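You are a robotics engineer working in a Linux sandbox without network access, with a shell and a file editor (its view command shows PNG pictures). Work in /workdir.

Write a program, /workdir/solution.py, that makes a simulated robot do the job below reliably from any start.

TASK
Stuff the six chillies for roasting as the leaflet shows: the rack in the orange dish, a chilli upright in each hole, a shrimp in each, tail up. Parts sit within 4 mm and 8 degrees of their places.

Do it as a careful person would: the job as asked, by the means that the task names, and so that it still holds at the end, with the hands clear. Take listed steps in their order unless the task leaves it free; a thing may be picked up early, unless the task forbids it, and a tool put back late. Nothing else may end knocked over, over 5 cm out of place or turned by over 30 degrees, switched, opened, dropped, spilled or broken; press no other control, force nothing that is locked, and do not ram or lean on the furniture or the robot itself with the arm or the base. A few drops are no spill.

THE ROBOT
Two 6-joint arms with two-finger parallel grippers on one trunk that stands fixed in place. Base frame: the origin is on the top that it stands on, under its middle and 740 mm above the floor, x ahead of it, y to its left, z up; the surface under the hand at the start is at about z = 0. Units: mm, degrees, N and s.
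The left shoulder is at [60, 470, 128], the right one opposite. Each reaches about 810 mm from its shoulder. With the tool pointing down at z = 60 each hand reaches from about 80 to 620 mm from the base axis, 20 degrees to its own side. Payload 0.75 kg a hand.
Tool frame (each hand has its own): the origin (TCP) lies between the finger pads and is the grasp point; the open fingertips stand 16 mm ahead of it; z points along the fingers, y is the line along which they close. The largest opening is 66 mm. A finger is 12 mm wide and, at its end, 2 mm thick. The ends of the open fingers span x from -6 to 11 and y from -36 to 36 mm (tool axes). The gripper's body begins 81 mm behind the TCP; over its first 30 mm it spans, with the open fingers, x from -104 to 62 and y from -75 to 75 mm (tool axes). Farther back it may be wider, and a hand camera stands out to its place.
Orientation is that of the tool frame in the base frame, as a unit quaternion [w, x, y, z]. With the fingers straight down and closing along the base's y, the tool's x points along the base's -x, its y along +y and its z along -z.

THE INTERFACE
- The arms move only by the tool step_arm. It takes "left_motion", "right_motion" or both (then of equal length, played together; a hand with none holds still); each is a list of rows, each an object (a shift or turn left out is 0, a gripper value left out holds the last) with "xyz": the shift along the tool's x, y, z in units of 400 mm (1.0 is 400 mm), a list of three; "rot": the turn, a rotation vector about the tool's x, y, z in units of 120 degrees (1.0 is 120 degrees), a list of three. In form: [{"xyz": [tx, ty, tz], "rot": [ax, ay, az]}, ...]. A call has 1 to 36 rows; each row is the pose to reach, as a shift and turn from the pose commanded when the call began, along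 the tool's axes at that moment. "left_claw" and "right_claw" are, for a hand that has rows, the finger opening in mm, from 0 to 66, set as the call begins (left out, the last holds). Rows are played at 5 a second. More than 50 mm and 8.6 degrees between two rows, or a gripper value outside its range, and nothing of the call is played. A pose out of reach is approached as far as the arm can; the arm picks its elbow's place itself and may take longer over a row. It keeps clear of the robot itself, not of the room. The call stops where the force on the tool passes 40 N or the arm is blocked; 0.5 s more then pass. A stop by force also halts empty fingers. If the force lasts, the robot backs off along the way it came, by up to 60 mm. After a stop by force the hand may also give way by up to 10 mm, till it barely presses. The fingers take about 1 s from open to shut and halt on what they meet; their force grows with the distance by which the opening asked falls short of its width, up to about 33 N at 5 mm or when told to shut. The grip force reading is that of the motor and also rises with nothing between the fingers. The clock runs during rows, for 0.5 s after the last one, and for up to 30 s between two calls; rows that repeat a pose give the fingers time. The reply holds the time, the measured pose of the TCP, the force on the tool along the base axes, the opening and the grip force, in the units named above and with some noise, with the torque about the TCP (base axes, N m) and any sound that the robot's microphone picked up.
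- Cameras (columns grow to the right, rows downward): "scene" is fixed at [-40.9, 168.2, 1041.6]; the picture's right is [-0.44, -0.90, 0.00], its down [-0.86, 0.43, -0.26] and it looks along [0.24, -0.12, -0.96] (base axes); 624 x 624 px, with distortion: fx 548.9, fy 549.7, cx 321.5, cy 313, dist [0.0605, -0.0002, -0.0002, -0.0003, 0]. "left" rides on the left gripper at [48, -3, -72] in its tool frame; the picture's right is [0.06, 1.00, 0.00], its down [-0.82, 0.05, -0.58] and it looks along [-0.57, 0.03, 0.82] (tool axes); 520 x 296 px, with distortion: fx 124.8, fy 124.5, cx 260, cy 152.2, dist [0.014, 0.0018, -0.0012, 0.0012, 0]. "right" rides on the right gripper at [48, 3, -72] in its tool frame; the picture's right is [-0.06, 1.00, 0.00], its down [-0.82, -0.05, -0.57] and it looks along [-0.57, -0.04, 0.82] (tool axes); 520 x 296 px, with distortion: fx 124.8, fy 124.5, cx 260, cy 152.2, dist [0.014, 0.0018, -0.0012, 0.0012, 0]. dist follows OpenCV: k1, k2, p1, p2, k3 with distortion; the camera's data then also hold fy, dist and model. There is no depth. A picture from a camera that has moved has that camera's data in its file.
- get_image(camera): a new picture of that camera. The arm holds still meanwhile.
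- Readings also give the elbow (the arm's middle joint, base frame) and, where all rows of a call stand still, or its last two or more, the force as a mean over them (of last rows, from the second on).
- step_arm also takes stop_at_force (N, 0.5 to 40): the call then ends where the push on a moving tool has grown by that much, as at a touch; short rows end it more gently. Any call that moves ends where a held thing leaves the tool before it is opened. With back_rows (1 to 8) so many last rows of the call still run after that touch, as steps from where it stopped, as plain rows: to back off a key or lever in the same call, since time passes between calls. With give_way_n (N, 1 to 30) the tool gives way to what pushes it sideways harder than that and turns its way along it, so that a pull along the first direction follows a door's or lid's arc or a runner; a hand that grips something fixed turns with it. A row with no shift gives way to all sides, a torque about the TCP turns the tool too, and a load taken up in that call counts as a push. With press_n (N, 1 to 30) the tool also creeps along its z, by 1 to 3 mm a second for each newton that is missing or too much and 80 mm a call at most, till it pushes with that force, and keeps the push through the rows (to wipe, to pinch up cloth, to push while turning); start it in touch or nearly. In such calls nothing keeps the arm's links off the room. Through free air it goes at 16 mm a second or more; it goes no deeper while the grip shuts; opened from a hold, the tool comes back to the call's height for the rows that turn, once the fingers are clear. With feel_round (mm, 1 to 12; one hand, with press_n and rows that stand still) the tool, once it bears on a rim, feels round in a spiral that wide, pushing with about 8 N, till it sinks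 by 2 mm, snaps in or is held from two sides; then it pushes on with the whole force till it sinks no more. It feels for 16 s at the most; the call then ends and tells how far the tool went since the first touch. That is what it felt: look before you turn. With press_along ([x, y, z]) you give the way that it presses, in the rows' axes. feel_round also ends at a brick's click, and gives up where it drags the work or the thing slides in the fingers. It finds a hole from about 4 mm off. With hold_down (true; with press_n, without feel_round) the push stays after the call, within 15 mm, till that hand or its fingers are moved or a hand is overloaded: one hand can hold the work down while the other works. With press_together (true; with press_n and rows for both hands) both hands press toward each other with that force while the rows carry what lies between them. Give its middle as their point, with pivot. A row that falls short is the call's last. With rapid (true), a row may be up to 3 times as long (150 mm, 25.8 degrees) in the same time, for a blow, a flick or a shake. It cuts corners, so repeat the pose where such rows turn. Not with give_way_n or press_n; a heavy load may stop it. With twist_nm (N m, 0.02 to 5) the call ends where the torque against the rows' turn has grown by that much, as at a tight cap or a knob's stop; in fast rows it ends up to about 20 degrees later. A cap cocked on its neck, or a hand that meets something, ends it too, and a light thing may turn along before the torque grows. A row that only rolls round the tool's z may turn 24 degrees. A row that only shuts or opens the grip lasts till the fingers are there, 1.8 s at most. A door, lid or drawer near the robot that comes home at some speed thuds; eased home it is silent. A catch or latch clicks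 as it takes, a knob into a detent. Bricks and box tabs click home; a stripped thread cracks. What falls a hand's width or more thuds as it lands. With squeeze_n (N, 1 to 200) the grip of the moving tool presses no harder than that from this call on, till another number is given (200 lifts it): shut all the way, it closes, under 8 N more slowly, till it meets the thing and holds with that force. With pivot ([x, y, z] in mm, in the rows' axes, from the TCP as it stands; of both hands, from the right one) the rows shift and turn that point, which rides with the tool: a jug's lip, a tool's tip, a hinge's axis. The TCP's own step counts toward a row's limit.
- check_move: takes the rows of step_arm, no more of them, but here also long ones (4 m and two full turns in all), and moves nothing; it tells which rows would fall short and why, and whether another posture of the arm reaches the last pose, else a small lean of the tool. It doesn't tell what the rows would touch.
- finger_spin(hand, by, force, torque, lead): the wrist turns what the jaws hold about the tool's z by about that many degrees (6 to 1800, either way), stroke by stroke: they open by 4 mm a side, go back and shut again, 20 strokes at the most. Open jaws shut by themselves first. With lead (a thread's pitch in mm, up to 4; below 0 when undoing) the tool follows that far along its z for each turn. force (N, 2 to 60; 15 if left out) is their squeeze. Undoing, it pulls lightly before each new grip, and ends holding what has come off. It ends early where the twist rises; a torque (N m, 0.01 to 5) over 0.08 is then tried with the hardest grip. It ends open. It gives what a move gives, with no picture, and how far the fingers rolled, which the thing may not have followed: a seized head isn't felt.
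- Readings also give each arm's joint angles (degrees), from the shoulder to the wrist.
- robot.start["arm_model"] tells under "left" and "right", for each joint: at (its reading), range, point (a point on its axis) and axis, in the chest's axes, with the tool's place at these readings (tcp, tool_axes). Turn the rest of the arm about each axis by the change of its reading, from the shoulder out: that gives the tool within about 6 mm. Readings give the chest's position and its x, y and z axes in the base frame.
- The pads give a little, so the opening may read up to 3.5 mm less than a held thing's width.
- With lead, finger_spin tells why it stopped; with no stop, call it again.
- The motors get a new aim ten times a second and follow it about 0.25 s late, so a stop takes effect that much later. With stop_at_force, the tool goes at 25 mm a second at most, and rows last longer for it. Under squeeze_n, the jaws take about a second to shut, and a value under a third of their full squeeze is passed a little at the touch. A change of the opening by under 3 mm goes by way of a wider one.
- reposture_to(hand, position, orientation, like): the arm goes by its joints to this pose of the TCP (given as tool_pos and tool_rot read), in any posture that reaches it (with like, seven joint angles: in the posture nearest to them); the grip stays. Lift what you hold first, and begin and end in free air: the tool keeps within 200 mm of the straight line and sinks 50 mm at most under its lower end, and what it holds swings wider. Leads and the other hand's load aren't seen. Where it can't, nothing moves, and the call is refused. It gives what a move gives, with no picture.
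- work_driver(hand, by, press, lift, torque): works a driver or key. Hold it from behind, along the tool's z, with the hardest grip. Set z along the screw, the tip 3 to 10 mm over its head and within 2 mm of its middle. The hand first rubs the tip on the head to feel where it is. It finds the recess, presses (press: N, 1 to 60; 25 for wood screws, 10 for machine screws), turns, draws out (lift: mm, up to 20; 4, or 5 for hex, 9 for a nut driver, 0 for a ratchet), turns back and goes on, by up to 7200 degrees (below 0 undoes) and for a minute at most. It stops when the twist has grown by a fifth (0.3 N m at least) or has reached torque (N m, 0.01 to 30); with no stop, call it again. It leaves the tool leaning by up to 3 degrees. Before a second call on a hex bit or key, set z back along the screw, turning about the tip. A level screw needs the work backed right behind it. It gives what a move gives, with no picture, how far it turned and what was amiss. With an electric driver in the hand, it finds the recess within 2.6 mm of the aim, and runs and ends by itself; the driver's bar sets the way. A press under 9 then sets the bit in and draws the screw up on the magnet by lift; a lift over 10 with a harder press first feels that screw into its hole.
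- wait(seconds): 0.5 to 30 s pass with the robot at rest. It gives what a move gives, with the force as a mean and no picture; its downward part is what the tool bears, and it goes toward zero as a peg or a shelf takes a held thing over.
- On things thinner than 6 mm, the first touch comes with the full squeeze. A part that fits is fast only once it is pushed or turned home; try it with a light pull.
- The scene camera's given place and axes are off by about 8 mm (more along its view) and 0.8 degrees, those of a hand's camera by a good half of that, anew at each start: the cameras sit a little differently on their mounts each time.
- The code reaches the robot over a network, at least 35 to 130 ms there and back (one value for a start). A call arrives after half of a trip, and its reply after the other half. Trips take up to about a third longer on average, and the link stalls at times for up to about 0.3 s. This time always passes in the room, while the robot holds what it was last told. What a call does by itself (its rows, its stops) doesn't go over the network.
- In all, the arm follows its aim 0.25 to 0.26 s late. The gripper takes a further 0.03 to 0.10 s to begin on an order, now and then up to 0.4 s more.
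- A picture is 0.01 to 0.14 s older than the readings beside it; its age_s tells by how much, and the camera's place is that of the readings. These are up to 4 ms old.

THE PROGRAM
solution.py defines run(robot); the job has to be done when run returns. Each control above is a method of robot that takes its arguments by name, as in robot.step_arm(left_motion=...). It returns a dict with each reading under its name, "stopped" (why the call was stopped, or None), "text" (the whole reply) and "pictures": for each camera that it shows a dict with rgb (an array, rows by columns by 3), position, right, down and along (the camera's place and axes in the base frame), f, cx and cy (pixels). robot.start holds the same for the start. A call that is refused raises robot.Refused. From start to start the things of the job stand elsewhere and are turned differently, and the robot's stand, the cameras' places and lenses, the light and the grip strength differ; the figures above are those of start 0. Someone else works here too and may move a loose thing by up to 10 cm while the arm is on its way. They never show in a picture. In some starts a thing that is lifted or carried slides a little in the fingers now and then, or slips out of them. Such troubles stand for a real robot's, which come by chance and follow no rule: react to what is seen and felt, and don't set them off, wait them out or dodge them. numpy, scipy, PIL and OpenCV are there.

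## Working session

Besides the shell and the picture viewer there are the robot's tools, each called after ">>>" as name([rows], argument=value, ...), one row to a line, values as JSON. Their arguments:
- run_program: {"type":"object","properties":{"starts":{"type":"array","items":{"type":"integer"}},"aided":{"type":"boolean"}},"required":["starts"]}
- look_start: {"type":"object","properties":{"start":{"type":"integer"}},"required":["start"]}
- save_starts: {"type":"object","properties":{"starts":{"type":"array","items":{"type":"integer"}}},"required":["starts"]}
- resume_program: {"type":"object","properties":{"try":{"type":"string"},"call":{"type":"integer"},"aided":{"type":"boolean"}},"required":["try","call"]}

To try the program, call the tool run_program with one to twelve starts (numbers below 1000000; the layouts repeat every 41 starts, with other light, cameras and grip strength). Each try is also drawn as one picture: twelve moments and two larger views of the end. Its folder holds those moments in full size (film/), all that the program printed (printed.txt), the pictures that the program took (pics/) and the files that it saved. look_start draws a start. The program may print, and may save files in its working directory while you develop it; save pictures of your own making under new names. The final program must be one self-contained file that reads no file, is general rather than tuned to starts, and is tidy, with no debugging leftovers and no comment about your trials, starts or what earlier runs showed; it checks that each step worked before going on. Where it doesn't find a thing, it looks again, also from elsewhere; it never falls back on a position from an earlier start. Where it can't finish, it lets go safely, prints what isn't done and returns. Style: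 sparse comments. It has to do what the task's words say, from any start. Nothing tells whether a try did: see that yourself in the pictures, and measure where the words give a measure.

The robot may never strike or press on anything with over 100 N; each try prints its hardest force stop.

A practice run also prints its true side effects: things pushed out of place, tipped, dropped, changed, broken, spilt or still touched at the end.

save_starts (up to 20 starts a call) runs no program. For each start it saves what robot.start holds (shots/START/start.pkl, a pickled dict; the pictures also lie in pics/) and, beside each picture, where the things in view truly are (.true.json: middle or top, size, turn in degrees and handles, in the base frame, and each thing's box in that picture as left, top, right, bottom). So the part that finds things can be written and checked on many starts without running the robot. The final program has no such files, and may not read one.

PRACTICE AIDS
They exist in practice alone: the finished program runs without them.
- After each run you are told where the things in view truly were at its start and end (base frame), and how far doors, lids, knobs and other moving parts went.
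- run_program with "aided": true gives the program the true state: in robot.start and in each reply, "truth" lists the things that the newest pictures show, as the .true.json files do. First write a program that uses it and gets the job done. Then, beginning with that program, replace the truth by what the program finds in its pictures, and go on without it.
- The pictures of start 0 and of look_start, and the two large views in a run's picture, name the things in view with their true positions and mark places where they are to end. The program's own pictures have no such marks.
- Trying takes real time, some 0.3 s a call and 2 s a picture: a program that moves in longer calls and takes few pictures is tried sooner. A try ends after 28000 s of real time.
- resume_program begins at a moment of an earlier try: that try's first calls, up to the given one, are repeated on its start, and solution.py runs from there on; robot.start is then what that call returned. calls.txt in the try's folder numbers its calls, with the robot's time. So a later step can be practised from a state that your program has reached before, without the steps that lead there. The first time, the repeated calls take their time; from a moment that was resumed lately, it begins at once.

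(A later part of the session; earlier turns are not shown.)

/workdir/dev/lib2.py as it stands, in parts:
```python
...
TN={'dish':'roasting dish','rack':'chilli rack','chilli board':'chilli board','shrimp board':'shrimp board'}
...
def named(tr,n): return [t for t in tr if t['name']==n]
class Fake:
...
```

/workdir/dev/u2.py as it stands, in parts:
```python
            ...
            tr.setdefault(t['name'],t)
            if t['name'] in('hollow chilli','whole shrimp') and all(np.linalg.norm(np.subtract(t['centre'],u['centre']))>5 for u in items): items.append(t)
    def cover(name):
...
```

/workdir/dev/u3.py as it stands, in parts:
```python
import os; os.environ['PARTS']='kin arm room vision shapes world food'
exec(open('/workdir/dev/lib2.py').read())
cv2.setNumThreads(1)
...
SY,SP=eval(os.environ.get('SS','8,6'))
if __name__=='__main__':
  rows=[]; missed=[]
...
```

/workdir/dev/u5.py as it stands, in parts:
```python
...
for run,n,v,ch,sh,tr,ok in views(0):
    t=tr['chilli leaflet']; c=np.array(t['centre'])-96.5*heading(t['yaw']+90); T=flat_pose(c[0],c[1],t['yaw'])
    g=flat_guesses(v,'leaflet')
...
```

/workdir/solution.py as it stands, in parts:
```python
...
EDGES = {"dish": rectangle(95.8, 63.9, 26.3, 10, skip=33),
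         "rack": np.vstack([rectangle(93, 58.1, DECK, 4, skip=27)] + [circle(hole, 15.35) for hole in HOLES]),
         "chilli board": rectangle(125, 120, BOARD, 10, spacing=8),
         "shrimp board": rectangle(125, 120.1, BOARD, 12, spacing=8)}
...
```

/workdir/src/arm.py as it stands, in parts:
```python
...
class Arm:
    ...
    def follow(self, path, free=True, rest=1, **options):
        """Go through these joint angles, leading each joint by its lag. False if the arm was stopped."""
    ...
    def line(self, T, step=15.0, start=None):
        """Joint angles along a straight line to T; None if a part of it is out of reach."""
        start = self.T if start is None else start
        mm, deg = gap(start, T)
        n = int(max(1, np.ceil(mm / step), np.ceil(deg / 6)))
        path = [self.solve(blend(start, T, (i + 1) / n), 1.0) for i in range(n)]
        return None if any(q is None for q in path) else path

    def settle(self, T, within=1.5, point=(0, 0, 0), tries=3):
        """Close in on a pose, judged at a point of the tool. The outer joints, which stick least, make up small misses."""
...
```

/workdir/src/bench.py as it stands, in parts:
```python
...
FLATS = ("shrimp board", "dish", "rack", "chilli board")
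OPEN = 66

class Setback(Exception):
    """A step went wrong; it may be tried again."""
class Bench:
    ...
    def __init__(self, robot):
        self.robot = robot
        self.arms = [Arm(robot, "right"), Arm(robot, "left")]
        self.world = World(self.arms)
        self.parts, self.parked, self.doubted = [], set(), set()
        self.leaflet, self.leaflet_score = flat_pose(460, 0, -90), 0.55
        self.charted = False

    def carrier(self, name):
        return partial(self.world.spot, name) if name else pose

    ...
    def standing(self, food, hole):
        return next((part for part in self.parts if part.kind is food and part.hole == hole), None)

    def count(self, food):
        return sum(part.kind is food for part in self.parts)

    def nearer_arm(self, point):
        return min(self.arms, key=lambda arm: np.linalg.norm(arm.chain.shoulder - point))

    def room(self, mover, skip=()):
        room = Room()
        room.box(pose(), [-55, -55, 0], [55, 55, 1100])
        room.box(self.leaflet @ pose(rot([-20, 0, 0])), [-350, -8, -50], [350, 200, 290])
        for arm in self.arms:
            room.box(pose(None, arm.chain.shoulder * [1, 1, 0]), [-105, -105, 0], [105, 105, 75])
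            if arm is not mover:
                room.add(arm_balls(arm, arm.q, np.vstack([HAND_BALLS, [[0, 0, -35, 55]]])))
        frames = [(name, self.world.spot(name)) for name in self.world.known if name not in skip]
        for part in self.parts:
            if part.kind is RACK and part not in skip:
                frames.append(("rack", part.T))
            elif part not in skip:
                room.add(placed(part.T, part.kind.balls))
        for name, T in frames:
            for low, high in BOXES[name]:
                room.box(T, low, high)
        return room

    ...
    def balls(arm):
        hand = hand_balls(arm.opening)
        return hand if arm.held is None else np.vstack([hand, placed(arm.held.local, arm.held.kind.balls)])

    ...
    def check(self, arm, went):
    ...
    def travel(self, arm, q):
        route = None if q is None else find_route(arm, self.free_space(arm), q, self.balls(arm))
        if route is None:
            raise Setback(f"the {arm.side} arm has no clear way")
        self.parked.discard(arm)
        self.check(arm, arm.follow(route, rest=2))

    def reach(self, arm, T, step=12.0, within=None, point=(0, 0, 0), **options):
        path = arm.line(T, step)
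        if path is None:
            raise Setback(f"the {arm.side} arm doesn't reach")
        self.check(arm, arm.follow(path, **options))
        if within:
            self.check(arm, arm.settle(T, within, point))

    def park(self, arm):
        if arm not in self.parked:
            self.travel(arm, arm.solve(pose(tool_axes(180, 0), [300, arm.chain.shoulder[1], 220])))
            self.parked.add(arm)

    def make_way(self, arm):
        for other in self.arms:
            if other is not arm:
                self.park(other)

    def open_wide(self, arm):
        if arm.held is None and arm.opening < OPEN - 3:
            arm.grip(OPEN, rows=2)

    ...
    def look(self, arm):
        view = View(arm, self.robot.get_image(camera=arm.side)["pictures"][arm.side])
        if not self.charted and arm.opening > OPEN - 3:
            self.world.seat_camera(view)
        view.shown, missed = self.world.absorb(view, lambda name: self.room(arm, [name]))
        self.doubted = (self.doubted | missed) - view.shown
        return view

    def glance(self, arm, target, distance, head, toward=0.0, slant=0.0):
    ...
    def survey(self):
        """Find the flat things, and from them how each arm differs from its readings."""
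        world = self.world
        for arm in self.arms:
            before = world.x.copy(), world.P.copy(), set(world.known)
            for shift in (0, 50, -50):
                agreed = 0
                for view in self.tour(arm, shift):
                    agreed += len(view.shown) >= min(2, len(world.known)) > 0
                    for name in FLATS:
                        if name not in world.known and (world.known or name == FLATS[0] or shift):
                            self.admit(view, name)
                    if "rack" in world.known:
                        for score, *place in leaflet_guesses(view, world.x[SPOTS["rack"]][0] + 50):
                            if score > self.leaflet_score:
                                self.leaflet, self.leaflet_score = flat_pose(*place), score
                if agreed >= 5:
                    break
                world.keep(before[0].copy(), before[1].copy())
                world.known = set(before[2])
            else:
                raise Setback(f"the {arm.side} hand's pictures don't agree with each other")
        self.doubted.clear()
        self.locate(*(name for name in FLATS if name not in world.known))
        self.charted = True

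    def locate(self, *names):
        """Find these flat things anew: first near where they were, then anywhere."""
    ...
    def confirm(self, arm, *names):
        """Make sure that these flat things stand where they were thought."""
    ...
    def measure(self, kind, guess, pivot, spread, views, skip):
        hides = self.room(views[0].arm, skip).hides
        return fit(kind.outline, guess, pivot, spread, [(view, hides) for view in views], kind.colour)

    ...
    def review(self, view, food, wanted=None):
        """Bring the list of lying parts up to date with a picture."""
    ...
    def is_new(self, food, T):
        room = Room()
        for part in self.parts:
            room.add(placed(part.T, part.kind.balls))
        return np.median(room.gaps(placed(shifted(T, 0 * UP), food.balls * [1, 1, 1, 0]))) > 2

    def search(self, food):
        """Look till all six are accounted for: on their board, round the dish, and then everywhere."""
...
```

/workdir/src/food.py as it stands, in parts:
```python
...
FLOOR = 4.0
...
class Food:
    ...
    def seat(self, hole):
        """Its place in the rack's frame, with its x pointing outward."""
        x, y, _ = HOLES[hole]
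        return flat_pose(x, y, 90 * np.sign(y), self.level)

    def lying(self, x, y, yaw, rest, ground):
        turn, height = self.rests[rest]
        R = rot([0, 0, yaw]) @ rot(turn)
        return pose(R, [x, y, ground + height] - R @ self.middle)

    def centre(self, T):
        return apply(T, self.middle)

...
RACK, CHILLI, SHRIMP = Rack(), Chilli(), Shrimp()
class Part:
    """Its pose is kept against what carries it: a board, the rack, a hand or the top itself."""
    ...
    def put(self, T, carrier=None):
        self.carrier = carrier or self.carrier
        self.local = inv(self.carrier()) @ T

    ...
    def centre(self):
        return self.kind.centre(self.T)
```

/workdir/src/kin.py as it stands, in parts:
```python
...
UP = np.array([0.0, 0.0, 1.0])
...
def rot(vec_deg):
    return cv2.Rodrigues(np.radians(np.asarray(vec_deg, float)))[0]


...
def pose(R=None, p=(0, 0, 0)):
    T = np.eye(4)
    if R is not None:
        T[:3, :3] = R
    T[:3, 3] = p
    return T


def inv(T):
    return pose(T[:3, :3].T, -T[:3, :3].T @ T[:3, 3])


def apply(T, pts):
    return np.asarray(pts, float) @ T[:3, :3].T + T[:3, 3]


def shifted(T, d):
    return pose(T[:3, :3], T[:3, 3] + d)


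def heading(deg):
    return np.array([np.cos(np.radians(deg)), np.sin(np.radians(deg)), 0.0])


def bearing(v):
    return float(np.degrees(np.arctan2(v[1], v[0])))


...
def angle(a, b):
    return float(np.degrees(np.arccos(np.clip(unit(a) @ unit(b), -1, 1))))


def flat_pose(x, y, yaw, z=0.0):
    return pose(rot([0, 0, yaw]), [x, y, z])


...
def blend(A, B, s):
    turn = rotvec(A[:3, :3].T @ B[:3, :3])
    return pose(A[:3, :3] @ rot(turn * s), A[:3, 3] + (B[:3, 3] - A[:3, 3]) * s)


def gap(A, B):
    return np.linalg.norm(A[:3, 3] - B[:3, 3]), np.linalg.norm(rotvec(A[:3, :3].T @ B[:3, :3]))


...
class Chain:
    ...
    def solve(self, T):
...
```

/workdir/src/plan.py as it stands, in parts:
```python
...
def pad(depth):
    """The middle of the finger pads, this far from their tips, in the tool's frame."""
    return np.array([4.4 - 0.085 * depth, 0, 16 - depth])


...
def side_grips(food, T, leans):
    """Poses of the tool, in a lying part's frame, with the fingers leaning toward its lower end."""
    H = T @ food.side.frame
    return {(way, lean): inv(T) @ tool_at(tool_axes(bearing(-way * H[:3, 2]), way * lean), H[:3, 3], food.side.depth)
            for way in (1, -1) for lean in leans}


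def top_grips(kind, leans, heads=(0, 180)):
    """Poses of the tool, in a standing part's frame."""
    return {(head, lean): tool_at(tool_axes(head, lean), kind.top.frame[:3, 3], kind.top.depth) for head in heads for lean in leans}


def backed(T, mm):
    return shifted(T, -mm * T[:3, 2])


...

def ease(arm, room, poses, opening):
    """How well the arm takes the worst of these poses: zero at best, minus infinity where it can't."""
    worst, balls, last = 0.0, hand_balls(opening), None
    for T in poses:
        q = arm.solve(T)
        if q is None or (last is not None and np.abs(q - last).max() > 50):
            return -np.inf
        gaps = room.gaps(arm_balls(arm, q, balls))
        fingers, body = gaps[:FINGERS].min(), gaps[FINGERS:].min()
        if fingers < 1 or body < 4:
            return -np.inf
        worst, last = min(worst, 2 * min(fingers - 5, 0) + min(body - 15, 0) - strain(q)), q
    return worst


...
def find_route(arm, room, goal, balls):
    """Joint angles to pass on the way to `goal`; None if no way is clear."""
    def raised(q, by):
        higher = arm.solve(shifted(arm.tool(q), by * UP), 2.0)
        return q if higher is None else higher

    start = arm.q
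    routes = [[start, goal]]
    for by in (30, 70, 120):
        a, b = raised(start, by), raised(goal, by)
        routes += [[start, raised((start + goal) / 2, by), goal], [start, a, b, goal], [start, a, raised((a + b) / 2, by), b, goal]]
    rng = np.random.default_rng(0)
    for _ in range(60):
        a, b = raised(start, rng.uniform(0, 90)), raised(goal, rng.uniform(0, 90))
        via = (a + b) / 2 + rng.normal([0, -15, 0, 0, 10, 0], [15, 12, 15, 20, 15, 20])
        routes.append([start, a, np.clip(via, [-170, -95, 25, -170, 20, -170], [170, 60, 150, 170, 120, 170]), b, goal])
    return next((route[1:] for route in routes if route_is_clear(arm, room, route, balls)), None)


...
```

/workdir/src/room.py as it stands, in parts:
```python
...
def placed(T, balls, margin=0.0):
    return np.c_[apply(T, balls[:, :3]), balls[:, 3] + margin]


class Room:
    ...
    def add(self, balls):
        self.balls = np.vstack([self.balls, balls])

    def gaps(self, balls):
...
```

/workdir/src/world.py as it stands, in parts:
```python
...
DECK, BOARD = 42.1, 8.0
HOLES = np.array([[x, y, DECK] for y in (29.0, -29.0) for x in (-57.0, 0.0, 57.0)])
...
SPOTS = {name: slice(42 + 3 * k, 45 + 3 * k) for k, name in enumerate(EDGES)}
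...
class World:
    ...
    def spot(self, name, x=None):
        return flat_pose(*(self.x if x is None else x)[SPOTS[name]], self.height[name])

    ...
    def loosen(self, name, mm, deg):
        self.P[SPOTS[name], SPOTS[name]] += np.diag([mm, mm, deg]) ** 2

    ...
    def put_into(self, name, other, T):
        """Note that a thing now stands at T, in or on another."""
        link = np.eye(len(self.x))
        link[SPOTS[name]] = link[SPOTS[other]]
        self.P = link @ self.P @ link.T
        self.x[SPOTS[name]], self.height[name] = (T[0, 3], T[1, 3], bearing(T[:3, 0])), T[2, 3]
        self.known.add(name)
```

```bash
cd /workdir; python3 - <<'E'
p='/workdir/src/bench.py'; s=open(p).read()
s=s.replace("placed(shifted(T, 0 * UP), food.balls","placed(T, food.balls")
s=s.replace("            if arm is not mover:\n                room.add","            if arm is not mover and arm not in skip:\n                room.add")
s=s.replace("""            self.check(arm, arm.settle(T, within, point))
""","""            self.check(arm, arm.settle(T, within, point))
        return apply(arm.T, point) - apply(T, point)
""")
open(p,'w').write(s)
E
cat > src/job.py <<'E'


# --------------------------------------------------------------------- job

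HOVER = 48.0
# A shrimp comes to rest leaning toward its tail, so its chilli is set leaning a little the other way.
SAG, LEAN = 7.0, 2.5
Plan = namedtuple("Plan", "score arm part grip")


def about(point, turn):
    return pose(None, point) @ pose(rot(turn)) @ pose(None, -np.asarray(point, float))


def raised(T, mm):
    return shifted(T, mm * UP)


class Job(Bench):
    def best(self, plans, what):
        plan = max(plans, key=lambda plan: plan.score, default=None)
        if plan is None or plan.score == -np.inf:
            raise Setback("no way to " + what)
        return plan

    def holder(self):
        return next((arm for arm in self.arms if arm.held is not None), None)

    def close_on(self, arm, part, grip, hold, refresh):
        """Come down on a part, looking on the way, and grip it. `grip` is the tool's pose in its frame."""
        self.make_way(arm)
        self.open_wide(arm)
        self.travel(arm, arm.solve(raised(part.T @ grip, HOVER), 1.0))
        refresh(self.look(arm))
        arm.grip(hold.opening, rows=2)
        self.reach(arm, raised(part.T @ grip, 20), within=2.0, point=pad(hold.depth))
        miss = self.reach(arm, part.T @ grip, 7, 1.2, pad(hold.depth))
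        if np.linalg.norm(miss) > 4:
            raise Setback(f"the fingers didn't get round the {part.kind.name}")
        if not part.kind.width[0] < arm.grip(0, hold.squeeze, rows=7) < part.kind.width[1]:
            arm.grip(hold.opening)
            raise Setback(f"the fingers missed the {part.kind.name}")
        off_centre = apply(inv(arm.T) @ part.T, hold.frame[:3, 3])[1]
        part.put(shifted(part.T, -off_centre * arm.T[:3, 1]), lambda: arm.T)
        arm.held, arm.load, part.hole, part.hold = part, part.kind.mass, None, hold

    def measure_held(self, view):
        """See how the part sits in the fingers; False where the picture doesn't tell."""
        arm, part = view.arm, view.arm.held
        tool = arm.tool(view.q)
        pivot = tool @ pose(None, pad(part.hold.depth))
        tries = [self.measure(part.kind, tool @ part.local, pivot, spread, [view], [part])
                 for spread in ([2, 4, 2, 1.5, 0.7, 1.5], [5, 14, 5, 5, 1, 5])]
        found = tries[tries[1].quality > tries[0].quality + 0.06]
        if found.quality > part.kind.bar - 0.15:
            part.local = inv(tool) @ found.T
            return True
        return False

    def let_go(self, arm, carrier):
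        part = arm.held
        part.put(part.T, self.carrier(carrier))
        arm.held, arm.load = None, 0.0
        arm.grip(part.hold.release)
        return part

    def withdraw(self, arm, back=35.0):
        for mm, up in ((back, 30), (back, 10), (0, 45), (back / 2, 10), (0, 20)):
            T = backed(arm.T, mm)
            first, second = arm.line(T), arm.line(raised(T, up), start=T)
            if first and second:
                return self.check(arm, arm.follow(first + second))

    # The rack

    def rack_ends(self, rack, dish):
        return min((dish @ pose(rot([0, 0, turn])) for turn in (0, 180)), key=lambda T: gap(rack, T)[1])

    def plan_rack(self):
        rack, dish = self.world.spot("rack"), raised(self.world.spot("dish"), FLOOR)
        goal, room = self.rack_ends(rack, dish), self.room(None, ["rack", "dish", *self.arms])
        plans = []
        for arm in self.arms:
            for (_, lean), grip in top_grips(RACK, range(-30, 31, 5)).items():
                stops = [rack, raised(rack, HOVER), raised(blend(rack, goal, 0.5), HOVER), raised(goal, HOVER), goal]
                plans.append(Plan(ease(arm, room, [T @ grip for T in stops], 48, 100) - abs(lean) / 2, arm, None, grip))
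        return self.best(plans, "carry the rack")

    def lift_rack(self):
        _, arm, _, grip = self.plan_rack()
        rack = Part(RACK, self.carrier("rack"), self.world.spot("rack"))

        def refresh(view):
            if "rack" not in view.shown:
                self.doubted.add("rack")
                raise Setback("the rack isn't where it was")

        self.close_on(arm, rack, grip, RACK.top, refresh)
        self.parts.append(rack)
        self.world.known.discard("rack")
        self.reach(arm, raised(arm.T, HOVER), free=False)
        return arm

    def lower_rack(self, arm):
        rack = arm.held

        def tool(height):
            return raised(self.rack_ends(rack.T, self.world.spot("dish")), FLOOR + height) @ inv(rack.local)

        view = self.look(arm)
        self.measure_held(view)
        if "dish" not in view.shown:
            self.doubted.add("dish")
        self.confirm(arm, "dish")
        self.reach(arm, pose(arm.T[:3, :3], (arm.T[:3, 3] + tool(HOVER)[:3, 3]) / 2), 30, free=False)
        self.reach(arm, tool(36), 25, 2.0, free=False)
        if not self.measure_held(self.look(arm)):
            raise Setback("the rack isn't seen in the fingers")
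        self.reach(arm, tool(30), 8, 1.2, free=False)
        miss = self.reach(arm, tool(10), 6, free=False)
        if miss[2] < 6:
            self.check(arm, arm.settle(tool(10), 1.2))
            miss = self.reach(arm, tool(-1), 4, free=False)
        if miss[2] > 5:
            self.doubted.add("dish")
            self.reach(arm, raised(arm.T, HOVER), free=False)
            raise Setback("the rack doesn't go into the dish")
        arm.load = 0.0
        self.reach(arm, arm.T, free=False)
        self.parts.remove(self.let_go(arm, "dish"))
        outward = np.sign(rack.T[0, 1])
        self.world.put_into("rack", "dish", flat_pose(*rack.T[:2, 3], bearing(outward * rack.T[:3, 0]), FLOOR))
        self.world.loosen("rack", 2.5, 1.5)
        self.withdraw(arm, 30)

    def rack_is_seated(self, arm):
        world = self.world
        views = [self.glance(arm, world.spot("dish")[:3, 3], 220, head, head + 180, 25) for head in (140, -140)]
        views = [view for view in views if view is not None and {"rack", "dish"} <= view.shown]
        if not views:
            self.locate("dish", "rack")
            return None
        rack = world.spot("rack")
        found = self.measure(RACK, rack, raised(rack, DECK), [3, 3, 1, 1, 1, 5], views, ["rack"]).T
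        mm, deg = gap(found, self.rack_ends(rack, raised(world.spot("dish"), FLOOR)))
        return mm < 2.8 and deg < 3

    def seat_rack(self):
        for _ in range(4):
            arm = self.holder()
            if arm is None:
                self.confirm(self.nearer_arm(self.world.spot("rack")[:3, 3]), "rack", "dish")
                arm = self.lift_rack()
            self.lower_rack(arm)
            if self.rack_is_seated(arm):
                return
        raise Setback("the rack doesn't sit in the middle of the dish")

    # Chillies and shrimps

    def berth(self, food, hole, spin=0.0):
        """Where a part is to be let down to."""
        T = self.world.spot("rack") @ food.seat(hole)
        if food is CHILLI:
            T = T @ about([0, 0, DECK], [0, -LEAN, 0])
        else:
            T = pose(T[:3, :3], apply(self.standing(CHILLI, hole).T, [0, 0, food.level]))
        return T @ pose(rot([0, 0, spin]))

    def best_spin(self, arm, room, food, hole, grip, hold):
        """The turn about the upright that suits the hand best, with its score; a shrimp's right turn is much preferred."""
        options = []
        for spin in range(0, 360, 10) if hold is food.side else [0]:
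            T = self.berth(food, hole, spin)
            P = raised(T, hold.drop) @ grip
            score = ease(arm, room, [P, raised(T, HOVER) @ grip, backed(P, 35)], hold.release)
            if food is SHRIMP and spin and score > -np.inf:
                tail = placed(T @ pose(rot([0, SAG, 0])), food.balls[-4:])
                score += -25 if room.gaps(tail).min() > 3 else -np.inf
            options.append((score, spin))
        return max(options)

    def plan_fetch(self, food, hole):
        room, plans, ends = self.room(None, self.arms), [], {}
        for part in self.lying(food):
            around = self.room(None, [part, *self.arms])
            for arm in self.arms:
                for key, grip in side_grips(food, part.T, food.leans).items():
                    T = part.T @ grip
                    score = ease(arm, around, [T, raised(T, HOVER)], food.side.opening)
                    if score > -np.inf:
                        case = (arm, key, part.T[2, 1] > 0)
                        if case not in ends:
                            ends[case] = self.best_spin(arm, room, food, hole, grip, food.side)[0]
                        plans.append(Plan(score + ends[case] - abs(key[1] - 33) / 4 - 4 * (arm in self.parked), arm, part, grip))
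        return self.best(plans, f"bring a {food.name} to its place")

    def plan_regrip(self, part):
        food, room, plans = part.kind, self.room(None, [part, *self.arms]), []
        for arm in self.arms:
            for (_, lean), grip in top_grips(food, range(-30, 31, 10)).items():
                scores = [ease(arm, room, [T @ grip, raised(T, HOVER) @ grip], food.top.opening) for T in (part.T, self.berth(food, part.hole))]
                plans.append(Plan(sum(scores) - abs(lean) / 3 - 4 * (arm in self.parked), arm, part, grip))
        return self.best(plans, f"grip the {food.name} from above")

    def fetch(self, food, hole):
        self.search(food)
        _, arm, part, grip = self.plan_fetch(food, hole)

        def refresh(view):
            self.review(view, food, part)
            if part not in self.parts or self.count(food) < 6:
                raise Setback(f"a {food.name} isn't where it was")

        self.close_on(arm, part, grip, food.side, refresh)
        self.reach(arm, raised(arm.T, HOVER), 16)
        self.measure_held(self.look(arm))
        return arm

    def stand(self, arm, hole):
        """Let the held part down into its place."""
        part = arm.held
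        food, hold, end = part.kind, part.hold, part.local[:3, 3]
        self.confirm(arm, "rack")
        score, spin = self.best_spin(arm, self.room(arm, [part, *self.arms]), food, hole, inv(part.local), hold)
        if score == -np.inf:
            raise Setback(f"no way to stand the {food.name} as it is held")

        def tool(height):
            return raised(self.berth(food, hole, spin), height) @ inv(part.local)

        self.travel(arm, arm.solve(tool(HOVER + 6), 1.0))
        for _ in range(3):
            view = self.look(arm)
            if not self.measure_held(view):
                raise Setback(f"the {food.name} isn't seen in the fingers")
            if "rack" in self.doubted:
                raise Setback("the rack isn't where it was")
            mm, deg = gap(arm.T, tool(HOVER + 6))
            self.reach(arm, tool(HOVER), within=1.5, point=end)
            if mm < 9 and deg < 5:
                break
        self.reach(arm, tool(hold.drop + 14), 8, 1.2, end)
        self.reach(arm, tool(hold.drop), 5, 1.2, end)
        self.let_go(arm, "rack")
        part.hole = hole
        rest = self.berth(food, hole, spin)
        part.put(rest @ pose(rot([0, SAG, 0])) if food is SHRIMP else self.berth(food, hole))
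        self.withdraw(arm)

    def measure_standing(self, part, views, wide=1.0):
        T = part.T
        if part.kind is CHILLI:
            pivot, spread = T @ pose(None, [0, 0, DECK]), [3, 3, 0.01, 0.6, 0.6, 1.2]
        else:
            pivot, spread = T, [3.5, 3.5, 6, 1, 1, 2]
        return self.measure(part.kind, T, pivot, wide * np.array(spread), views, [part])

    def inspect(self, arm, hole):
        """Measure what stands in a hole, from two sides."""
        target = apply(self.world.spot("rack"), HOLES[hole] + [0, 0, 30])
        away, views = bearing(target - arm.chain.shoulder), []
        for turn in (-50, 50):
            view = self.glance(arm, target, 140, away + turn + 180, away + turn, 35)
            if view is not None and "rack" in view.shown:
                views.append(view)
        if not views:
            raise Setback("the rack isn't seen")
        for part in filter(None, (self.standing(food, hole) for food in (CHILLI, SHRIMP))):
            tries = [self.measure_standing(part, views, wide) for wide in (1, 2.5)]
            found = tries[tries[1].quality > tries[0].quality + 0.06]
            if found.quality < part.kind.bar - 0.2:
                self.parts.remove(part)
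                raise Setback(f"the {part.kind.name} doesn't stand in its place")
            part.put(found.T)

    def fault(self, part):
        """How far a standing part is off, as a share of what is allowed."""
        local = inv(part.kind.seat(part.hole)) @ part.local
        deg = angle(local[:3, 2], UP) if part.kind is CHILLI else gap(local, pose())[1]
        return max(deg / 8, np.linalg.norm(part.kind.centre(local) - part.kind.middle) / 4)

    def regrip(self, part):
        _, arm, _, grip = self.plan_regrip(part)

        def refresh(view):
            if "rack" not in view.shown:
                self.doubted.add("rack")
                raise Setback("the rack isn't where it was")

        self.close_on(arm, part, grip, part.kind.top, refresh)
        return arm

    def reseat(self, part):
        hole = part.hole
        arm = self.regrip(part)
        if part.kind is SHRIMP:
            self.reach(arm, raised(arm.T, HOVER))
            self.measure_held(self.look(arm))
            self.stand(arm, hole)
        else:
            rest = self.berth(CHILLI, hole)
            self.reach(arm, raised(rest, CHILLI.top.drop) @ inv(part.local), 3, 1.0, part.local[:3, 3])
            self.let_go(arm, "rack")
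            part.hole = hole
            part.put(rest)
            self.withdraw(arm)
        return arm

    def fill(self, food, hole):
        arm = self.holder()
        if arm is None and self.standing(food, hole) is None:
            arm = self.fetch(food, hole)
        if arm is not None:
            self.stand(arm, hole)
        arm = arm or self.nearer_arm(apply(self.world.spot("rack"), HOLES[hole]))
        for _ in range(3):
            self.inspect(arm, hole)
            part = self.standing(food, hole)
            if self.fault(part) < (0.7 if food is CHILLI else 1.0):
                return
            arm = self.reseat(part)
        self.inspect(arm, hole)

    def recover(self):
        for arm in self.arms:
            if arm not in self.parked and arm.T[2, 3] < 130:
                self.withdraw(arm, 0 if arm.held else 35)

    def persist(self, step, *details, tries=5):
        for _ in range(tries):
            try:
                step(*details)
                return True
            except Setback as why:
                print(f"Setback: {why}.")
                self.recover()
        return False

    def order(self, food):
        """The far row first; in each row, first the hole farthest from where the parts lie."""
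        holes, board = apply(self.world.spot("rack"), HOLES), self.world.spot(food.board)[:3, 3]
        return sorted(range(6), key=lambda hole: (hole // 3, -np.linalg.norm(holes[hole] - board)))

    def work(self):
        if not self.persist(self.survey, tries=2):
            return
        for food in (CHILLI, SHRIMP):
            self.persist(self.search, food)
        if not self.persist(self.seat_rack):
            return
        for food in (CHILLI, SHRIMP):
            for hole in self.order(food):
                if not self.persist(self.fill, food, hole):
                    return
        for arm in self.arms:
            self.park(arm)


def run(robot):
    Job(robot).work()
E
python3 - <<'E'
p='/workdir/src/plan.py'; s=open(p).read()
s=s.replace("def ease(arm, room, poses, opening):","def ease(arm, room, poses, opening, jump=50):").replace(".max() > 50)",".max() > jump)")
s=s.replace("    def raised(q, by):","    def lifted(q, by):").replace("raised(start","lifted(start").replace("raised(goal","lifted(goal").replace("raised((","lifted((")
open(p,'w').write(s)
E
cat > dev/build.sh <<'E'
#!/bin/bash
cd /workdir; (cd src; cat kin.py arm.py room.py vision.py shapes.py world.py food.py plan.py bench.py job.py) > solution.py; [ $# -gt 0 ] && cat "$@" >> solution.py; python3 -m py_compile solution.py
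E
cat > dev/layouts.py <<'E'
import json,glob,pickle
def layout(n):
    out=[]
    for f in glob.glob(f'/workdir/shots/{n}/pics/*.true.json'):
        for t in json.load(open(f))['things']:
            if not any(t['name']==u['name'] and np.linalg.norm(np.subtract(t['centre'],u['centre']))<5 for u in out): out.append(t)
    return out
def chilli_pose(t):
    a=heading(t['yaw']+66)*np.cos(np.radians(9))+UP*np.sin(np.radians(9))
    c=np.array(t['centre'])+8*a
    return CHILLI.lying(c[0],c[1],bearing(a),0,8)
def shrimp_pose(t):
    return SHRIMP.lying(t['centre'][0],t['centre'][1],t['yaw'],0,8)
E
cat > dev/feas.py <<'E'
import os; os.environ['PARTS']='kin arm room vision shapes world food plan bench job'
exec(open('/workdir/dev/lib2.py').read()); exec(open('/workdir/dev/layouts.py').read())
cv2.setNumThreads(1)
def setup(n):
    J=Job(Fake(pickle.load(open(f'/workdir/shots/{n}/start.pkl','rb')))); L=layout(n); W=J.world
    for nm in TN:
        t=named(L,TN[nm])[0]; W.x[SPOTS[nm]]=t['centre'][:2]+[t['yaw']]; W.known.add(nm)
    for t in named(L,'chilli leaflet'): c=np.array(t['centre'])-96.5*heading(t['yaw']+90); J.leaflet=flat_pose(c[0],c[1],t['yaw'])
    for t in named(L,'hollow chilli'): J.parts.append(Part(CHILLI,pose,chilli_pose(t)))
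    for t in named(L,'whole shrimp'): J.parts.append(Part(SHRIMP,pose,shrimp_pose(t)))
    J.charted=True; return J
if __name__=='__main__':
  for n in eval(sys.argv[1]):
    t0=time.time(); J=setup(n); W=J.world; o=f'{n} ({J.count(CHILLI)},{J.count(SHRIMP)}) '
    try: p=J.plan_rack(); o+=f'{p.arm.side[0]}{p.score:.0f} |'
    except Setback as e: o+='NO RACK |'
    d=W.spot('dish'); W.put_into('rack','dish',flat_pose(*d[:2,3],bearing(np.sign(d[0,1])*d[:3,0]),4))
    for food in(CHILLI,SHRIMP):
        for hole in J.order(food):
            try:
                p=J.plan_fetch(food,hole); part=p.part; sc,spin=J.best_spin(p.arm,J.room(None,J.arms),food,hole,p.grip,food.side)
                o+=f' {p.arm.side[0]}{p.score+25*(food is SHRIMP and spin!=0):.0f}'; J.parked={a for a in J.arms if a is not p.arm}
            except Setback as e:
                o+=' XX' if J.lying(food) else ' --'; spin=0
                part=(J.lying(food) or [None])[0]
                if part is None: part=Part(food,pose,pose()); J.parts.append(part)
            part.hole=hole; part.put(J.berth(food,hole,spin if food is SHRIMP else 0)@pose(rot([0,SAG*(food is SHRIMP),0])),J.carrier('rack'))
            if food is SHRIMP:
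                try: p=J.plan_regrip(part); o+=f'/{spin}{p.arm.side[0]}{p.score:.0f}' if spin else ''
                except Setback: o+='/XX'
                part.put(J.berth(food,hole)@pose(rot([0,SAG,0])))
        o+=' |'
    print(o,f'{time.time()-t0:.0f}s',flush=True)
E
(python3 dev/feas.py 'range(0,40,2)' > /tmp/a 2>&1 & python3 dev/feas.py 'range(1,40,2)' > /tmp/b 2>&1; wait); cat /tmp/a /tmp/b | sort -n
```

```text
                      ~~~~~^^^
                      ~~~~~^^^
      ~~~~~~~~~~~~~~~^^^
      ~~~~~~~~~~~~~~~^^^
    t0=time.time(); J=setup(n); W=J.world; o=f'{n} ({J.count(CHILLI)},{J.count(SHRIMP)}) '
    t0=time.time(); J=setup(n); W=J.world; o=f'{n} ({J.count(CHILLI)},{J.count(SHRIMP)}) '
    t=named(L,TN[nm])[0]; W.x[SPOTS[nm]]=t['centre'][:2]+[t['yaw']]; W.known.add(nm)
    t=named(L,TN[nm])[0]; W.x[SPOTS[nm]]=t['centre'][:2]+[t['yaw']]; W.known.add(nm)
  File "/workdir/dev/feas.py", line 14, in <module>
  File "/workdir/dev/feas.py", line 14, in <module>
  File "/workdir/dev/feas.py", line 7, in setup
  File "/workdir/dev/feas.py", line 7, in setup
0 (6,6) NO RACK | l-0 l-0 l-0 l-0 l-2 XX | r-19 r-12 r-11 r-30/140l-4 r-19/170l-4 r-17/210l-4 | 10s
IndexError: list index out of range
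IndexError: list index out of range
Traceback (most recent call last):
Traceback (most recent call last):
2 (6,6) l-0 | l-0 l-0 l-0 l-1 l-0 l-0 | r-19 r-12 r-11 r-16/140l-4 r-12/140r0 r-12/220r0 | 11s
4 (6,6) l-15 | l-0 l-0 l-0 l-1 l-1 l-4 | r-21 r-13 r-11 r-15/140l-4 r-11/140r0 XX | 9s
6 (6,6) l-12 | l-0 l-0 l-1 l-0 l-0 l-0 | r-20 r-14 r-16 r-25/140l-4 r-23/180l-4 r-17/210l-4 | 10s
8 (6,6) NO RACK | l-0 l-0 l-1 l-0 l-1 l-7 | r-19 r-11 r-11 r-11/100r0 r-11/100r0 r-13/170r0 | 12s
10 (6,6) r0 | r-0 r-2 r-2 l-5 l-3 l-1 | r-23 r-12 r-11 r-18/190r0 r-11/140r0 r-11/220r0 | 12s
12 (6,6) l-8 | l-0 l-0 l-0 l-1 l-0 l-1 | r-19 r-15 r-12 r-18/190l-4 r-17/180l-4 r-11/220l-4 | 11s
14 (6,6) NO RACK | l-0 l-0 l-1 l-1 l-1 l-3 | r-19 r-11 r-11 r-15/130l-4 r-16/180r-0 XX | 9s
16 (6,6) l-0 | l-0 l-0 l-0 l-5 l-4 l-15 | r-20 r-12 r-11 r-17/140l-4 r-13/140r0 XX | 8s
18 (6,6) NO RACK | l-0 l-0 l-1 l-1 l-2 l-5 | r-19 r-12 r-11 r-12/140l-4 XX XX | 9s
20 (6,6) NO RACK | l-0 l-0 l-1 l-0 l-2 l-7 | r-19 r-11 r-11 r-13/130l-4 r-12/180r0 r-11/180r0 | 8s
22 (6,6) NO RACK | r-0 r-1 r-1 r-4 l-8 l-5 | r-19 r-11 r-15 r-11/50r0 r-11/140r-0 r-27 | 10s
```

```bash
cd /workdir; cat > dev/u6.py <<'E'
__name__='x'; exec(open('/workdir/dev/feas.py').read())
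for n in range(40):
    L=layout(n); print(n,[nm for nm in TN.values() if not named(L,nm)],len(named(L,'hollow chilli')),len(named(L,'whole shrimp')),end='; ')
print()
for n in (0,8,14,22):
    J=setup(n); W=J.world; print(n,W.x[SPOTS['rack']],W.x[SPOTS['dish']],J.leaflet[:2,3])
    rack, dish = W.spot("rack"), raised(W.spot("dish"), FLOOR); goal, room = J.rack_ends(rack, dish), J.room(None, ["rack", "dish", *J.arms])
    for arm in J.arms:
      for k,grip in top_grips(RACK,(-20,0,20)).items():
        stops = [rack, raised(rack, HOVER), raised(blend(rack, goal, 0.5), HOVER), raised(goal, HOVER), goal]
        print('  ',arm.side,k,np.array([ease(arm,room,[T@grip],48) for T in stops]),arm.chain.solve(rack@grip))
E
python3 dev/u6.py
```

```text
0 [] 6 6; 1 ['shrimp board'] 6 6; 2 [] 6 6; 3 [] 6 6; 4 [] 6 6; 5 [] 6 6; 6 [] 6 6; 7 [] 6 6; 8 [] 6 6; 9 [] 6 6; 10 [] 6 6; 11 [] 6 6; 12 [] 6 6; 13 ['shrimp board'] 6 6; 14 [] 6 6; 15 [] 6 6; 16 [] 6 6; 17 ['chilli board'] 6 6; 18 [] 6 6; 19 [] 6 6; 20 [] 6 6; 21 [] 6 6; 22 [] 6 6; 23 [] 6 6; 24 ['chilli board'] 6 6; 25 [] 6 6; 26 [] 6 6; 27 ['shrimp board'] 6 6; 28 [] 6 6; 29 [] 6 6; 30 ['chilli board'] 6 6; 31 ['chilli board'] 6 6; 32 [] 6 6; 33 [] 6 6; 34 [] 6 6; 35 [] 6 6; 36 [] 6 6; 37 [] 6 6; 38 [] 6 6; 39 [] 6 6; 
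0 [433.  66. -85.] [235. 115. -82.] [460.   0.]
   right (0, -20) [ -inf  -inf -0.94  0.    0.  ] None
   right (0, 0) [-inf -inf -inf -inf -inf] None
   right (0, 20) [-inf -inf -inf -inf -inf] None
   right (180, -20) [-inf -inf -inf -inf -inf] None
   right (180, 0) [-inf -inf -inf -inf -inf] None
   right (180, 20) [ -inf  -inf -0.17  0.    0.  ] None
   left (0, -20) [ -inf  -inf -0.29 -3.82 -4.18] None
   left (0, 0) [ -inf  0.   -0.   -2.24 -2.24] [ 47.07  44.26  56.34  -0.    79.4  142.07]
   left (0, 20) [ -inf  0.    0.   -0.02 -0.01] [ 42.11  33.62  78.35  16.66  54.27 128.97]
   left (180, -20) [-inf   0.   0.   0.   0.] [ 42.61  34.33  76.6   16.32  55.13 -50.13]
   left (180, 0) [-inf   0.   0.   0.   0.] [ 47.5   45.69  53.68  -0.    80.63 -37.5 ]
   left (180, 20) [-inf -inf   0.   0.   0.] None
8 [451. -63. -88.] [285. -78. -79.] [460.   0.]
   right (0, -20) [-inf -inf   0.   0.   0.] [ 40.89  38.63  68.86  17.75  60.84 -58.23]
   right (0, 0) [-inf -inf   0.   0.   0.] [ 46.39  49.94  45.68   0.    84.39 -45.61]
   right (0, 20) [-inf -inf  -0.   0.   0.] None
   right (180, -20) [-inf -inf   0.   0.   0.] None
   right (180, 0) [-inf -inf   0.   0.   0.] [ 45.9   48.44  48.51   0.    83.05 133.9 ]
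   right (180, 20) [-inf -inf   0.   0.   0.] [ 40.34  37.96  70.55  18.04  60.03 120.84]
   left (0, -20) [-inf -inf -inf -inf -inf] None
   left (0, 0) [-inf -inf -inf -inf -inf] None
   left (0, 20) [ -inf  -inf -0.07 -3.96 -3.56] None
   left (180, -20) [ -inf  -inf -0.07  0.    0.  ] None
   left (180, 0) [-inf -inf -inf -inf -inf] None
   left (180, 20) [-inf -inf -inf -inf -inf] None
14 [450.  10. -88.] [300.  11. -93.] [460.   0.]
   right (0, -20) [-inf -inf   0.   0.   0.] [ 46.51  51.42  44.99  15.05  69.93 -48.98]
   right (0, 0) [-inf -inf -inf   0.   0.] None
   right (0, 20) [-inf -inf -inf -inf -inf] None
   right (180, -20) [-inf -inf -inf -inf -inf] None
   right (180, 0) [ -inf  -inf -2.71 -0.67 -0.67] None
   right (180, 20) [-inf -inf   0.   0.   0.] [ 46.05  50.09  47.98  15.33  68.45 130.08]
   left (0, -20) [ -inf  -inf  -inf -4.12 -0.44] None
   left (0, 0) [-inf -inf   0.   0.   0.] None
   left (0, 20) [-inf -inf   0.   0.   0.] [ 44.98  45.11  57.37  15.12  63.43 131.86]
   left (180, -20) [-inf -inf   0.   0.   0.] [ 45.43  46.2   54.88  14.83  64.67 -47.26]
   left (180, 0) [ -inf  -inf -0.16  0.    0.  ] None
   left (180, 20) [ -inf  -inf  -inf  -inf -1.34] None
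22 [441. -60. -94.] [234. -78. -13.] [460.   0.]
   right (0, -20) [ -inf -3.95  0.    0.    0.  ] [ 42.4   36.45  72.82  16.32  57.05 -50.87]
   right (0, 0) [ -inf -5.52  0.    0.    0.  ] [ 47.32  48.53  48.34   0.    83.13 -38.68]
   right (0, 20) [-inf -inf   0.   0.   0.] None
   right (180, -20) [-inf -inf   0.   0.   0.] None
   right (180, 0) [ -inf -4.23  0.    0.    0.  ] [ 46.88  46.96  51.3    0.    81.74 140.88]
   right (180, 20) [ -inf -4.77  0.    0.    0.  ] [ 41.9   35.7   74.63  16.65  56.17 128.23]
   left (0, -20) [-inf -inf -inf -inf -inf] None
   left (0, 0) [ -inf  -inf  -inf -3.75 -0.3 ] None
   left (0, 20) [ -inf  -inf -5.56  0.    0.  ] None
   left (180, -20) [-inf -inf   0.   0.   0.] None
   left (180, 0) [ -inf  -inf  -inf  -inf -0.79] None
   left (180, 20) [-inf -inf -inf -inf -inf] None
```

```bash
cd /workdir; python3 - <<'E'
p='/workdir/dev/feas.py'; s=open(p).read()
s=s.replace("        t=named(L,TN[nm])[0];","""        it=named(L,'hollow chilli' if nm[0]=='c' else 'whole shrimp')
        t=(named(L,TN[nm]) or [{'centre':list(np.mean([u['centre'] for u in it],0)),'yaw':-90}])[0];""")
s=s.replace("    for t in named(L,'chilli leaflet')","    J.leaflet=flat_pose(max(apply(W.spot(nm),EDGES[nm][:,0])[:,0].max() for nm in TN)+15,0,-90)\n    for t in named(L,'chilli leaflet')")
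open(p,'w').write(s)
p='/workdir/src/bench.py'; s=open(p).read()
s=s.replace("""        self.charted = True

    def locate""","""        if self.leaflet_score == LEAFLET_BAR:
            self.leaflet[0, 3] = 15 + max(apply(world.spot(name), EDGES[name][:, 0])[:, 0].max() for name in FLATS)
        self.charted = True

    def locate""").replace("flat_pose(460, 0, -90), 0.55","flat_pose(460, 0, -90), LEAFLET_BAR").replace("OPEN = 66","OPEN, LEAFLET_BAR = 66, 0.55")
open(p,'w').write(s)
E
(python3 dev/feas.py 'range(0,40,2)' > /tmp/a 2>&1 & python3 dev/feas.py 'range(1,40,2)' > /tmp/b 2>&1; wait); cat /tmp/a /tmp/b | sort -n | sed 's/ (6,6)//; s/ [0-9]*s$//'
```

```text
0 l0 | l-0 l-0 l-0 l-0 l-2 XX | r-19 r-12 r-11 r-30/140l-4 r-19/170l-4 r-17/210l-4 |
1 l0 | l-0 l-0 l-1 l-1 l-0 l-0 | r-25 r-26 r-11/50r0 r-24/190l-4 r-18/220l-4 XX |
2 l-0 | l-0 l-0 l-0 l-1 l-0 l-0 | r-19 r-12 r-11 r-16/140l-4 r-12/140r0 r-12/220r0 |
3 l0 | l-0 l-0 l-1 l-1 l-1 XX | r-21 r-16 r-14 r-13/140l-4 r-14/220l-4 r-11/220r-0 |
4 l-3 | l-0 l-0 l-0 l-0 l-0 l-4 | r-21 r-13 r-11 r-15/140l-4 r-11/140r0 r-11/220r0 |
5 l0 | l-0 l-0 l-0 l-0 l-1 l-2 | r-21 r-22 r-31 XX r-34/180l-4 r-18/210l-4 |
6 l0 | l-0 l-0 l-0 l-0 l-0 l-0 | r-20 r-14 r-16 r-25/140l-4 r-23/180l-4 r-17/210l-4 |
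7 r-3 | l-0 l-0 l-1 l-1 l-1 l-2 | r-19 r-11 r-11 r-13/130r0 r-11/180r0 r-11/180r0 |
8 r-0 | l-0 l-0 l-1 l-0 l-1 l-7 | r-19 r-11 r-11 r-11/100r0 r-11/100r0 r-13/170r0 |
9 r-0 | l-0 l-0 l-0 l-1 l-2 l-3 | r-21 r-12 r-11 r-18/260r-3 r-14/180r0 r-12/220r0 |
10 r0 | r-0 r-2 r-2 l-5 l-3 l-1 | r-23 r-12 r-11 r-18/190r0 r-11/140r0 r-11/220r0 |
11 r-3 | l-0 l-0 l-0 l-0 l-0 l-6 | r-20 r-12 r-11 r-15/140l-4 r-12/140r0 XX |
12 l0 | l-0 l-0 l-0 l-1 l-0 l-0 | r-19 r-15 r-12 r-18/190l-4 r-17/180l-4 r-11/220l-4 |
13 r0 | l-0 l-0 l-0 l-1 l-2 l-0 | r-24 r-15 r-14 r-21/260l-4 r-19/220r0 XX |
14 l-8 | l-0 l-0 l-0 l-1 l-1 l-1 | r-19 r-11 r-11 r-15/130l-4 r-16/180r-0 XX |
15 l0 | l-0 l-0 l-0 l-0 l-0 l-1 | r-21 r-26 r-12/50l-4 r-42/190l-4 r-36/190l-4 r-17/210l-4 |
16 l-0 | l-0 l-0 l-0 l-0 l-0 l-4 | r-20 r-12 r-11 r-17/140l-4 r-13/140r0 XX |
17 l0 | l-0 l-0 l-0 l-2 l-0 l-1 | r-19 r-12 r-17 XX r-19/180l-4 r-18/210r0 |
18 l-3 | l-0 l-0 l-1 l-1 l-2 l-5 | r-19 r-12 r-11 r-12/140l-4 r-12/140r0 r-11/220r0 |
19 l-7 | l-0 l-0 l-1 l-1 l-1 l-1 | r-19 r-12 r-11 r-15/140l-4 r-16/140r-0 XX |
20 l-8 | l-0 l-0 l-1 l-0 l-2 l-7 | r-19 r-11 r-11 r-13/130l-4 r-12/180r0 r-11/180r0 |
21 l-5 | l-0 l-0 l-0 l-1 l-0 l-2 | r-19 r-11 r-11 r-13/140l-4 r-12/180r0 r-13/220r0 |
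22 r-0 | r-0 r-1 r-1 r-4 l-8 l-5 | r-19 r-11 r-11 r-11/50r0 r-11/140r-0 r-22 |
23 r-8 | l-0 l-0 l-1 l-0 l-0 l-0 | r-19 r-11 r-11 r-13/130l-4 r-12/180r0 r-11/180r0 |
24 l0 | l-0 l-0 l-0 l-0 l-1 l-3 | r-23 r-18 r-16 r-21/190l-4 r-18/220l-4 r-12/220r0 |
25 r0 | l-0 l-0 l-1 l-0 l-1 l-5 | r-19 r-11 r-11 r-14/130r0 r-11/100r0 r-23 |
26 r0 | l-0 l-0 l-0 l-1 l-2 r-10 | r-15 r-11 r-11 r-15/190r0 r-11/100r0 r-27 |
27 l0 | l-0 l-0 l-0 l-3 l-5 l-3 | r-19 r-11 r-11 r-17/190l-13 r-13/180r-10 r-14/210r0 |
28 r-4 | l-0 l-0 l-0 l-0 l-1 l-1 | r-20 r-13 r-11 r-16/140l-4 r-11/140r0 r-11/220r0 |
29 l0 | l-0 l-0 l-0 l-1 l-0 l-0 | r-20 r-18 r-19 XX r-31/180l-4 r-17/210l-24 |
30 l-5 | l-0 l-0 l-0 l-0 l-0 l-2 | r-20 r-11 r-19 r-15/180l-9 r-18/260r-3 r-18/260r0 |
31 r0 | r-0 r-0 l-5 l-3 l-10 r-16 | r-15 r-11 r-11 r-11/50r-7 r-12/140r-0 r-13/170r-3 |
32 l-8 | l-0 l-0 l-0 l-1 l-1 l-3 | r-19 r-11 r-11 r-14/130l-4 r-13/180r0 XX |
33 l0 | l-0 l-0 l-0 l-0 l-0 l-1 | r-19 r-13 r-17 XX r-19/180l-4 r-17/210l-4 |
34 l0 | l-0 l-0 l-0 l-0 l-0 l-0 | r-19 r-12 r-11 r-16/140l-4 r-13/180l-4 r-11/220l-4 |
35 l-3 | l-0 l-0 l-0 l-1 l-0 l-1 | r-19 r-11 r-11 r-13/140l-4 r-12/180r0 r-11/180r0 |
36 l0 | l-0 l-0 l-0 l-1 l-6 XX | r-19 r-14 r-12 r-18/140l-4 r-17/140l-4 r-15/210l-4 |
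37 l0 | l-0 l-0 l-0 l-1 l-6 XX | r-20 r-12 r-11 r-13/140l-4 r-14/180l-4 r-12/220l-4 |
38 l0 | l-0 l-0 l-0 l-0 l-0 l-1 | r-22 r-21 r-19 r-21/180l-4 r-18/220l-4 r-12/220l-4 |
39 l-0 | l-0 l-0 l-0 l-3 l-1 l-3 | r-19 r-11 r-11 r-15/140l-4 r-11/180r0 r-11/180r0 |
```

```bash
cd /workdir; python3 - <<'E'
p='/workdir/dev/feas.py'; s=open(p).read()
s=s.replace("                part=(J.lying(food) or [None])[0]\n","""                part=(J.lying(food) or [None])[0]
                if len(sys.argv)>2:
                    print(n,food.name,'hole',apply(W.spot('rack'),HOLES[hole])[:2],'item',part.centre[:2],round(bearing(-part.T[:3,2])))
                    for arm in J.arms:
                        gs=side_grips(food,part.T,range(0,61,10))
                        print('   ',arm.side,'pick',' '.join(f'{k[0]*k[1]}:{ease(arm,J.room(None,[part,*J.arms]),[part.T@g,raised(part.T@g,HOVER)],food.side.opening):.0f}' for k,g in gs.items()).replace('-inf','x'),
                          '\\n         place',' '.join(f'{k[0]*k[1]}:{J.best_spin(arm,J.room(None,J.arms),food,hole,g,food.side)[0]:.0f}' for k,g in gs.items()).replace('-inf','x'))
""")
open(p,'w').write(s)
E
(python3 dev/feas.py '[0,3,36,1,11]' v > /tmp/a 2>&1 & python3 dev/feas.py '[13,14,5,33]' v > /tmp/b 2>&1; wait); cat /tmp/a /tmp/b | grep -v '|' | grep -v '0:x 10:x 20:x 30:x 40:x 50:x 60:x 0:x -10:x -20:x -30:x -40:x -50:x -60:x *$'
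```

```text
0 chilli hole [198.35 167.41] item [203.05 455.37] 105
         place 0:x 10:x 20:x 30:-12 40:-0 50:0 60:x 0:x -10:x -20:x -30:x -40:-6 -50:-0 -60:x
         place 0:-0 10:0 20:0 30:0 40:0 50:0 60:0 0:x -10:-9 -20:0 -30:0 -40:0 -50:0 -60:0
3 chilli hole [259.74 134.56] item [184.55 454.12] 94
         place 0:x 10:x 20:x 30:-7 40:0 50:0 60:-2 0:x -10:x -20:x -30:-20 -40:-0 -50:0 -60:-2
         place 0:-0 10:0 20:0 30:0 40:0 50:0 60:0 0:x -10:-9 -20:0 -30:0 -40:0 -50:0 -60:0
36 chilli hole [249.16 189.11] item [198.41 481.11] 93
         place 0:x 10:x 20:x 30:-7 40:0 50:x 60:x 0:x -10:x -20:x -30:-19 -40:-2 -50:x -60:x
         place 0:-0 10:0 20:0 30:0 40:0 50:0 60:0 0:x -10:-9 -20:0 -30:0 -40:0 -50:0 -60:0
1 shrimp hole [163.03  26.86] item [ 189. -328.] 93
    right pick 0:0 10:x 20:x 30:x 40:x 50:x 60:x 0:0 -10:-2 -20:x -30:x -40:x -50:x -60:x 
         place 0:x 10:x 20:-34 30:-32 40:-32 50:-31 60:-30 0:x -10:x -20:x -30:-32 -40:-31 -50:-31 -60:-29
         place 0:x 10:x 20:x 30:-44 40:-45 50:-8 60:-30 0:x -10:x -20:x -30:x -40:x -50:-13 -60:-7
11 shrimp hole [214.09 -38.84] item [ 206. -372.] 82
    right pick 0:0 10:-1 20:x 30:x 40:x 50:x 60:x 0:0 -10:-2 -20:x -30:x -40:x -50:x -60:x 
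         place 0:x 10:x 20:-32 30:-32 40:-32 50:-31 60:-30 0:x -10:x -20:x -30:-32 -40:-31 -50:-31 -60:-29
         place 0:x 10:x 20:x 30:x 40:x 50:-11 60:-30 0:x -10:x -20:x -30:x -40:x -50:-16 -60:-7
13 shrimp hole [150.44 -30.76] item [ 215. -345.] 68
    right pick 0:-0 10:-1 20:x 30:x 40:x 50:x 60:x 0:0 -10:-2 -20:-8 -30:x -40:x -50:x -60:x 
         place 0:x 10:x 20:-32 30:-32 40:-32 50:-31 60:-30 0:x -10:x -20:x -30:-32 -40:-31 -50:-31 -60:-29
         place 0:x 10:x 20:x 30:x 40:x 50:-12 60:-30 0:x -10:x -20:x -30:x -40:x -50:-18 -60:-8
14 shrimp hole [268.06 -44.4 ] item [ 197. -331.] 74
    right pick 0:-0 10:-1 20:x 30:x 40:x 50:x 60:x 0:0 -10:-2 -20:-14 -30:x -40:x -50:x -60:x 
         place 0:x 10:x 20:-32 30:-32 40:-32 50:-31 60:-30 0:x -10:x -20:x -30:-32 -40:-31 -50:-31 -60:-29
         place 0:x 10:x 20:x 30:-43 40:-42 50:-9 60:-30 0:x -10:x -20:x -30:x -40:x -50:-14 -60:-7
5 shrimp hole [210.46 186.71] item [ 184. -112.] 86
    right pick 0:-5 10:-5 20:-4 30:-11 40:x 50:x 60:x 0:0 -10:-2 -20:-4 -30:-11 -40:x -50:x -60:x 
         place 0:x 10:x 20:x 30:x 40:-41 50:-31 60:-30 0:x -10:x -20:x -30:x -40:x -50:-36 -60:-32
         place 0:x 10:x 20:x 30:-6 40:-7 50:-8 60:-30 0:x -10:x -20:x -30:-7 -40:-6 -50:-7 -60:-7
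33 shrimp hole [165.14 187.26] item [ 101. -264.] 82
    right pick 0:x 10:x 20:x 30:x 40:x 50:x 60:x 0:0 -10:-2 -20:-10 -30:x -40:x -50:x -60:x 
         place 0:x 10:x 20:x 30:x 40:-36 50:-31 60:-30 0:x -10:x -20:x -30:x -40:x -50:-31 -60:-30
         place 0:x 10:x 20:x 30:-8 40:-12 50:-14 60:-30 0:x -10:x -20:x -30:-32 -40:-16 -50:-13 -60:-9
```

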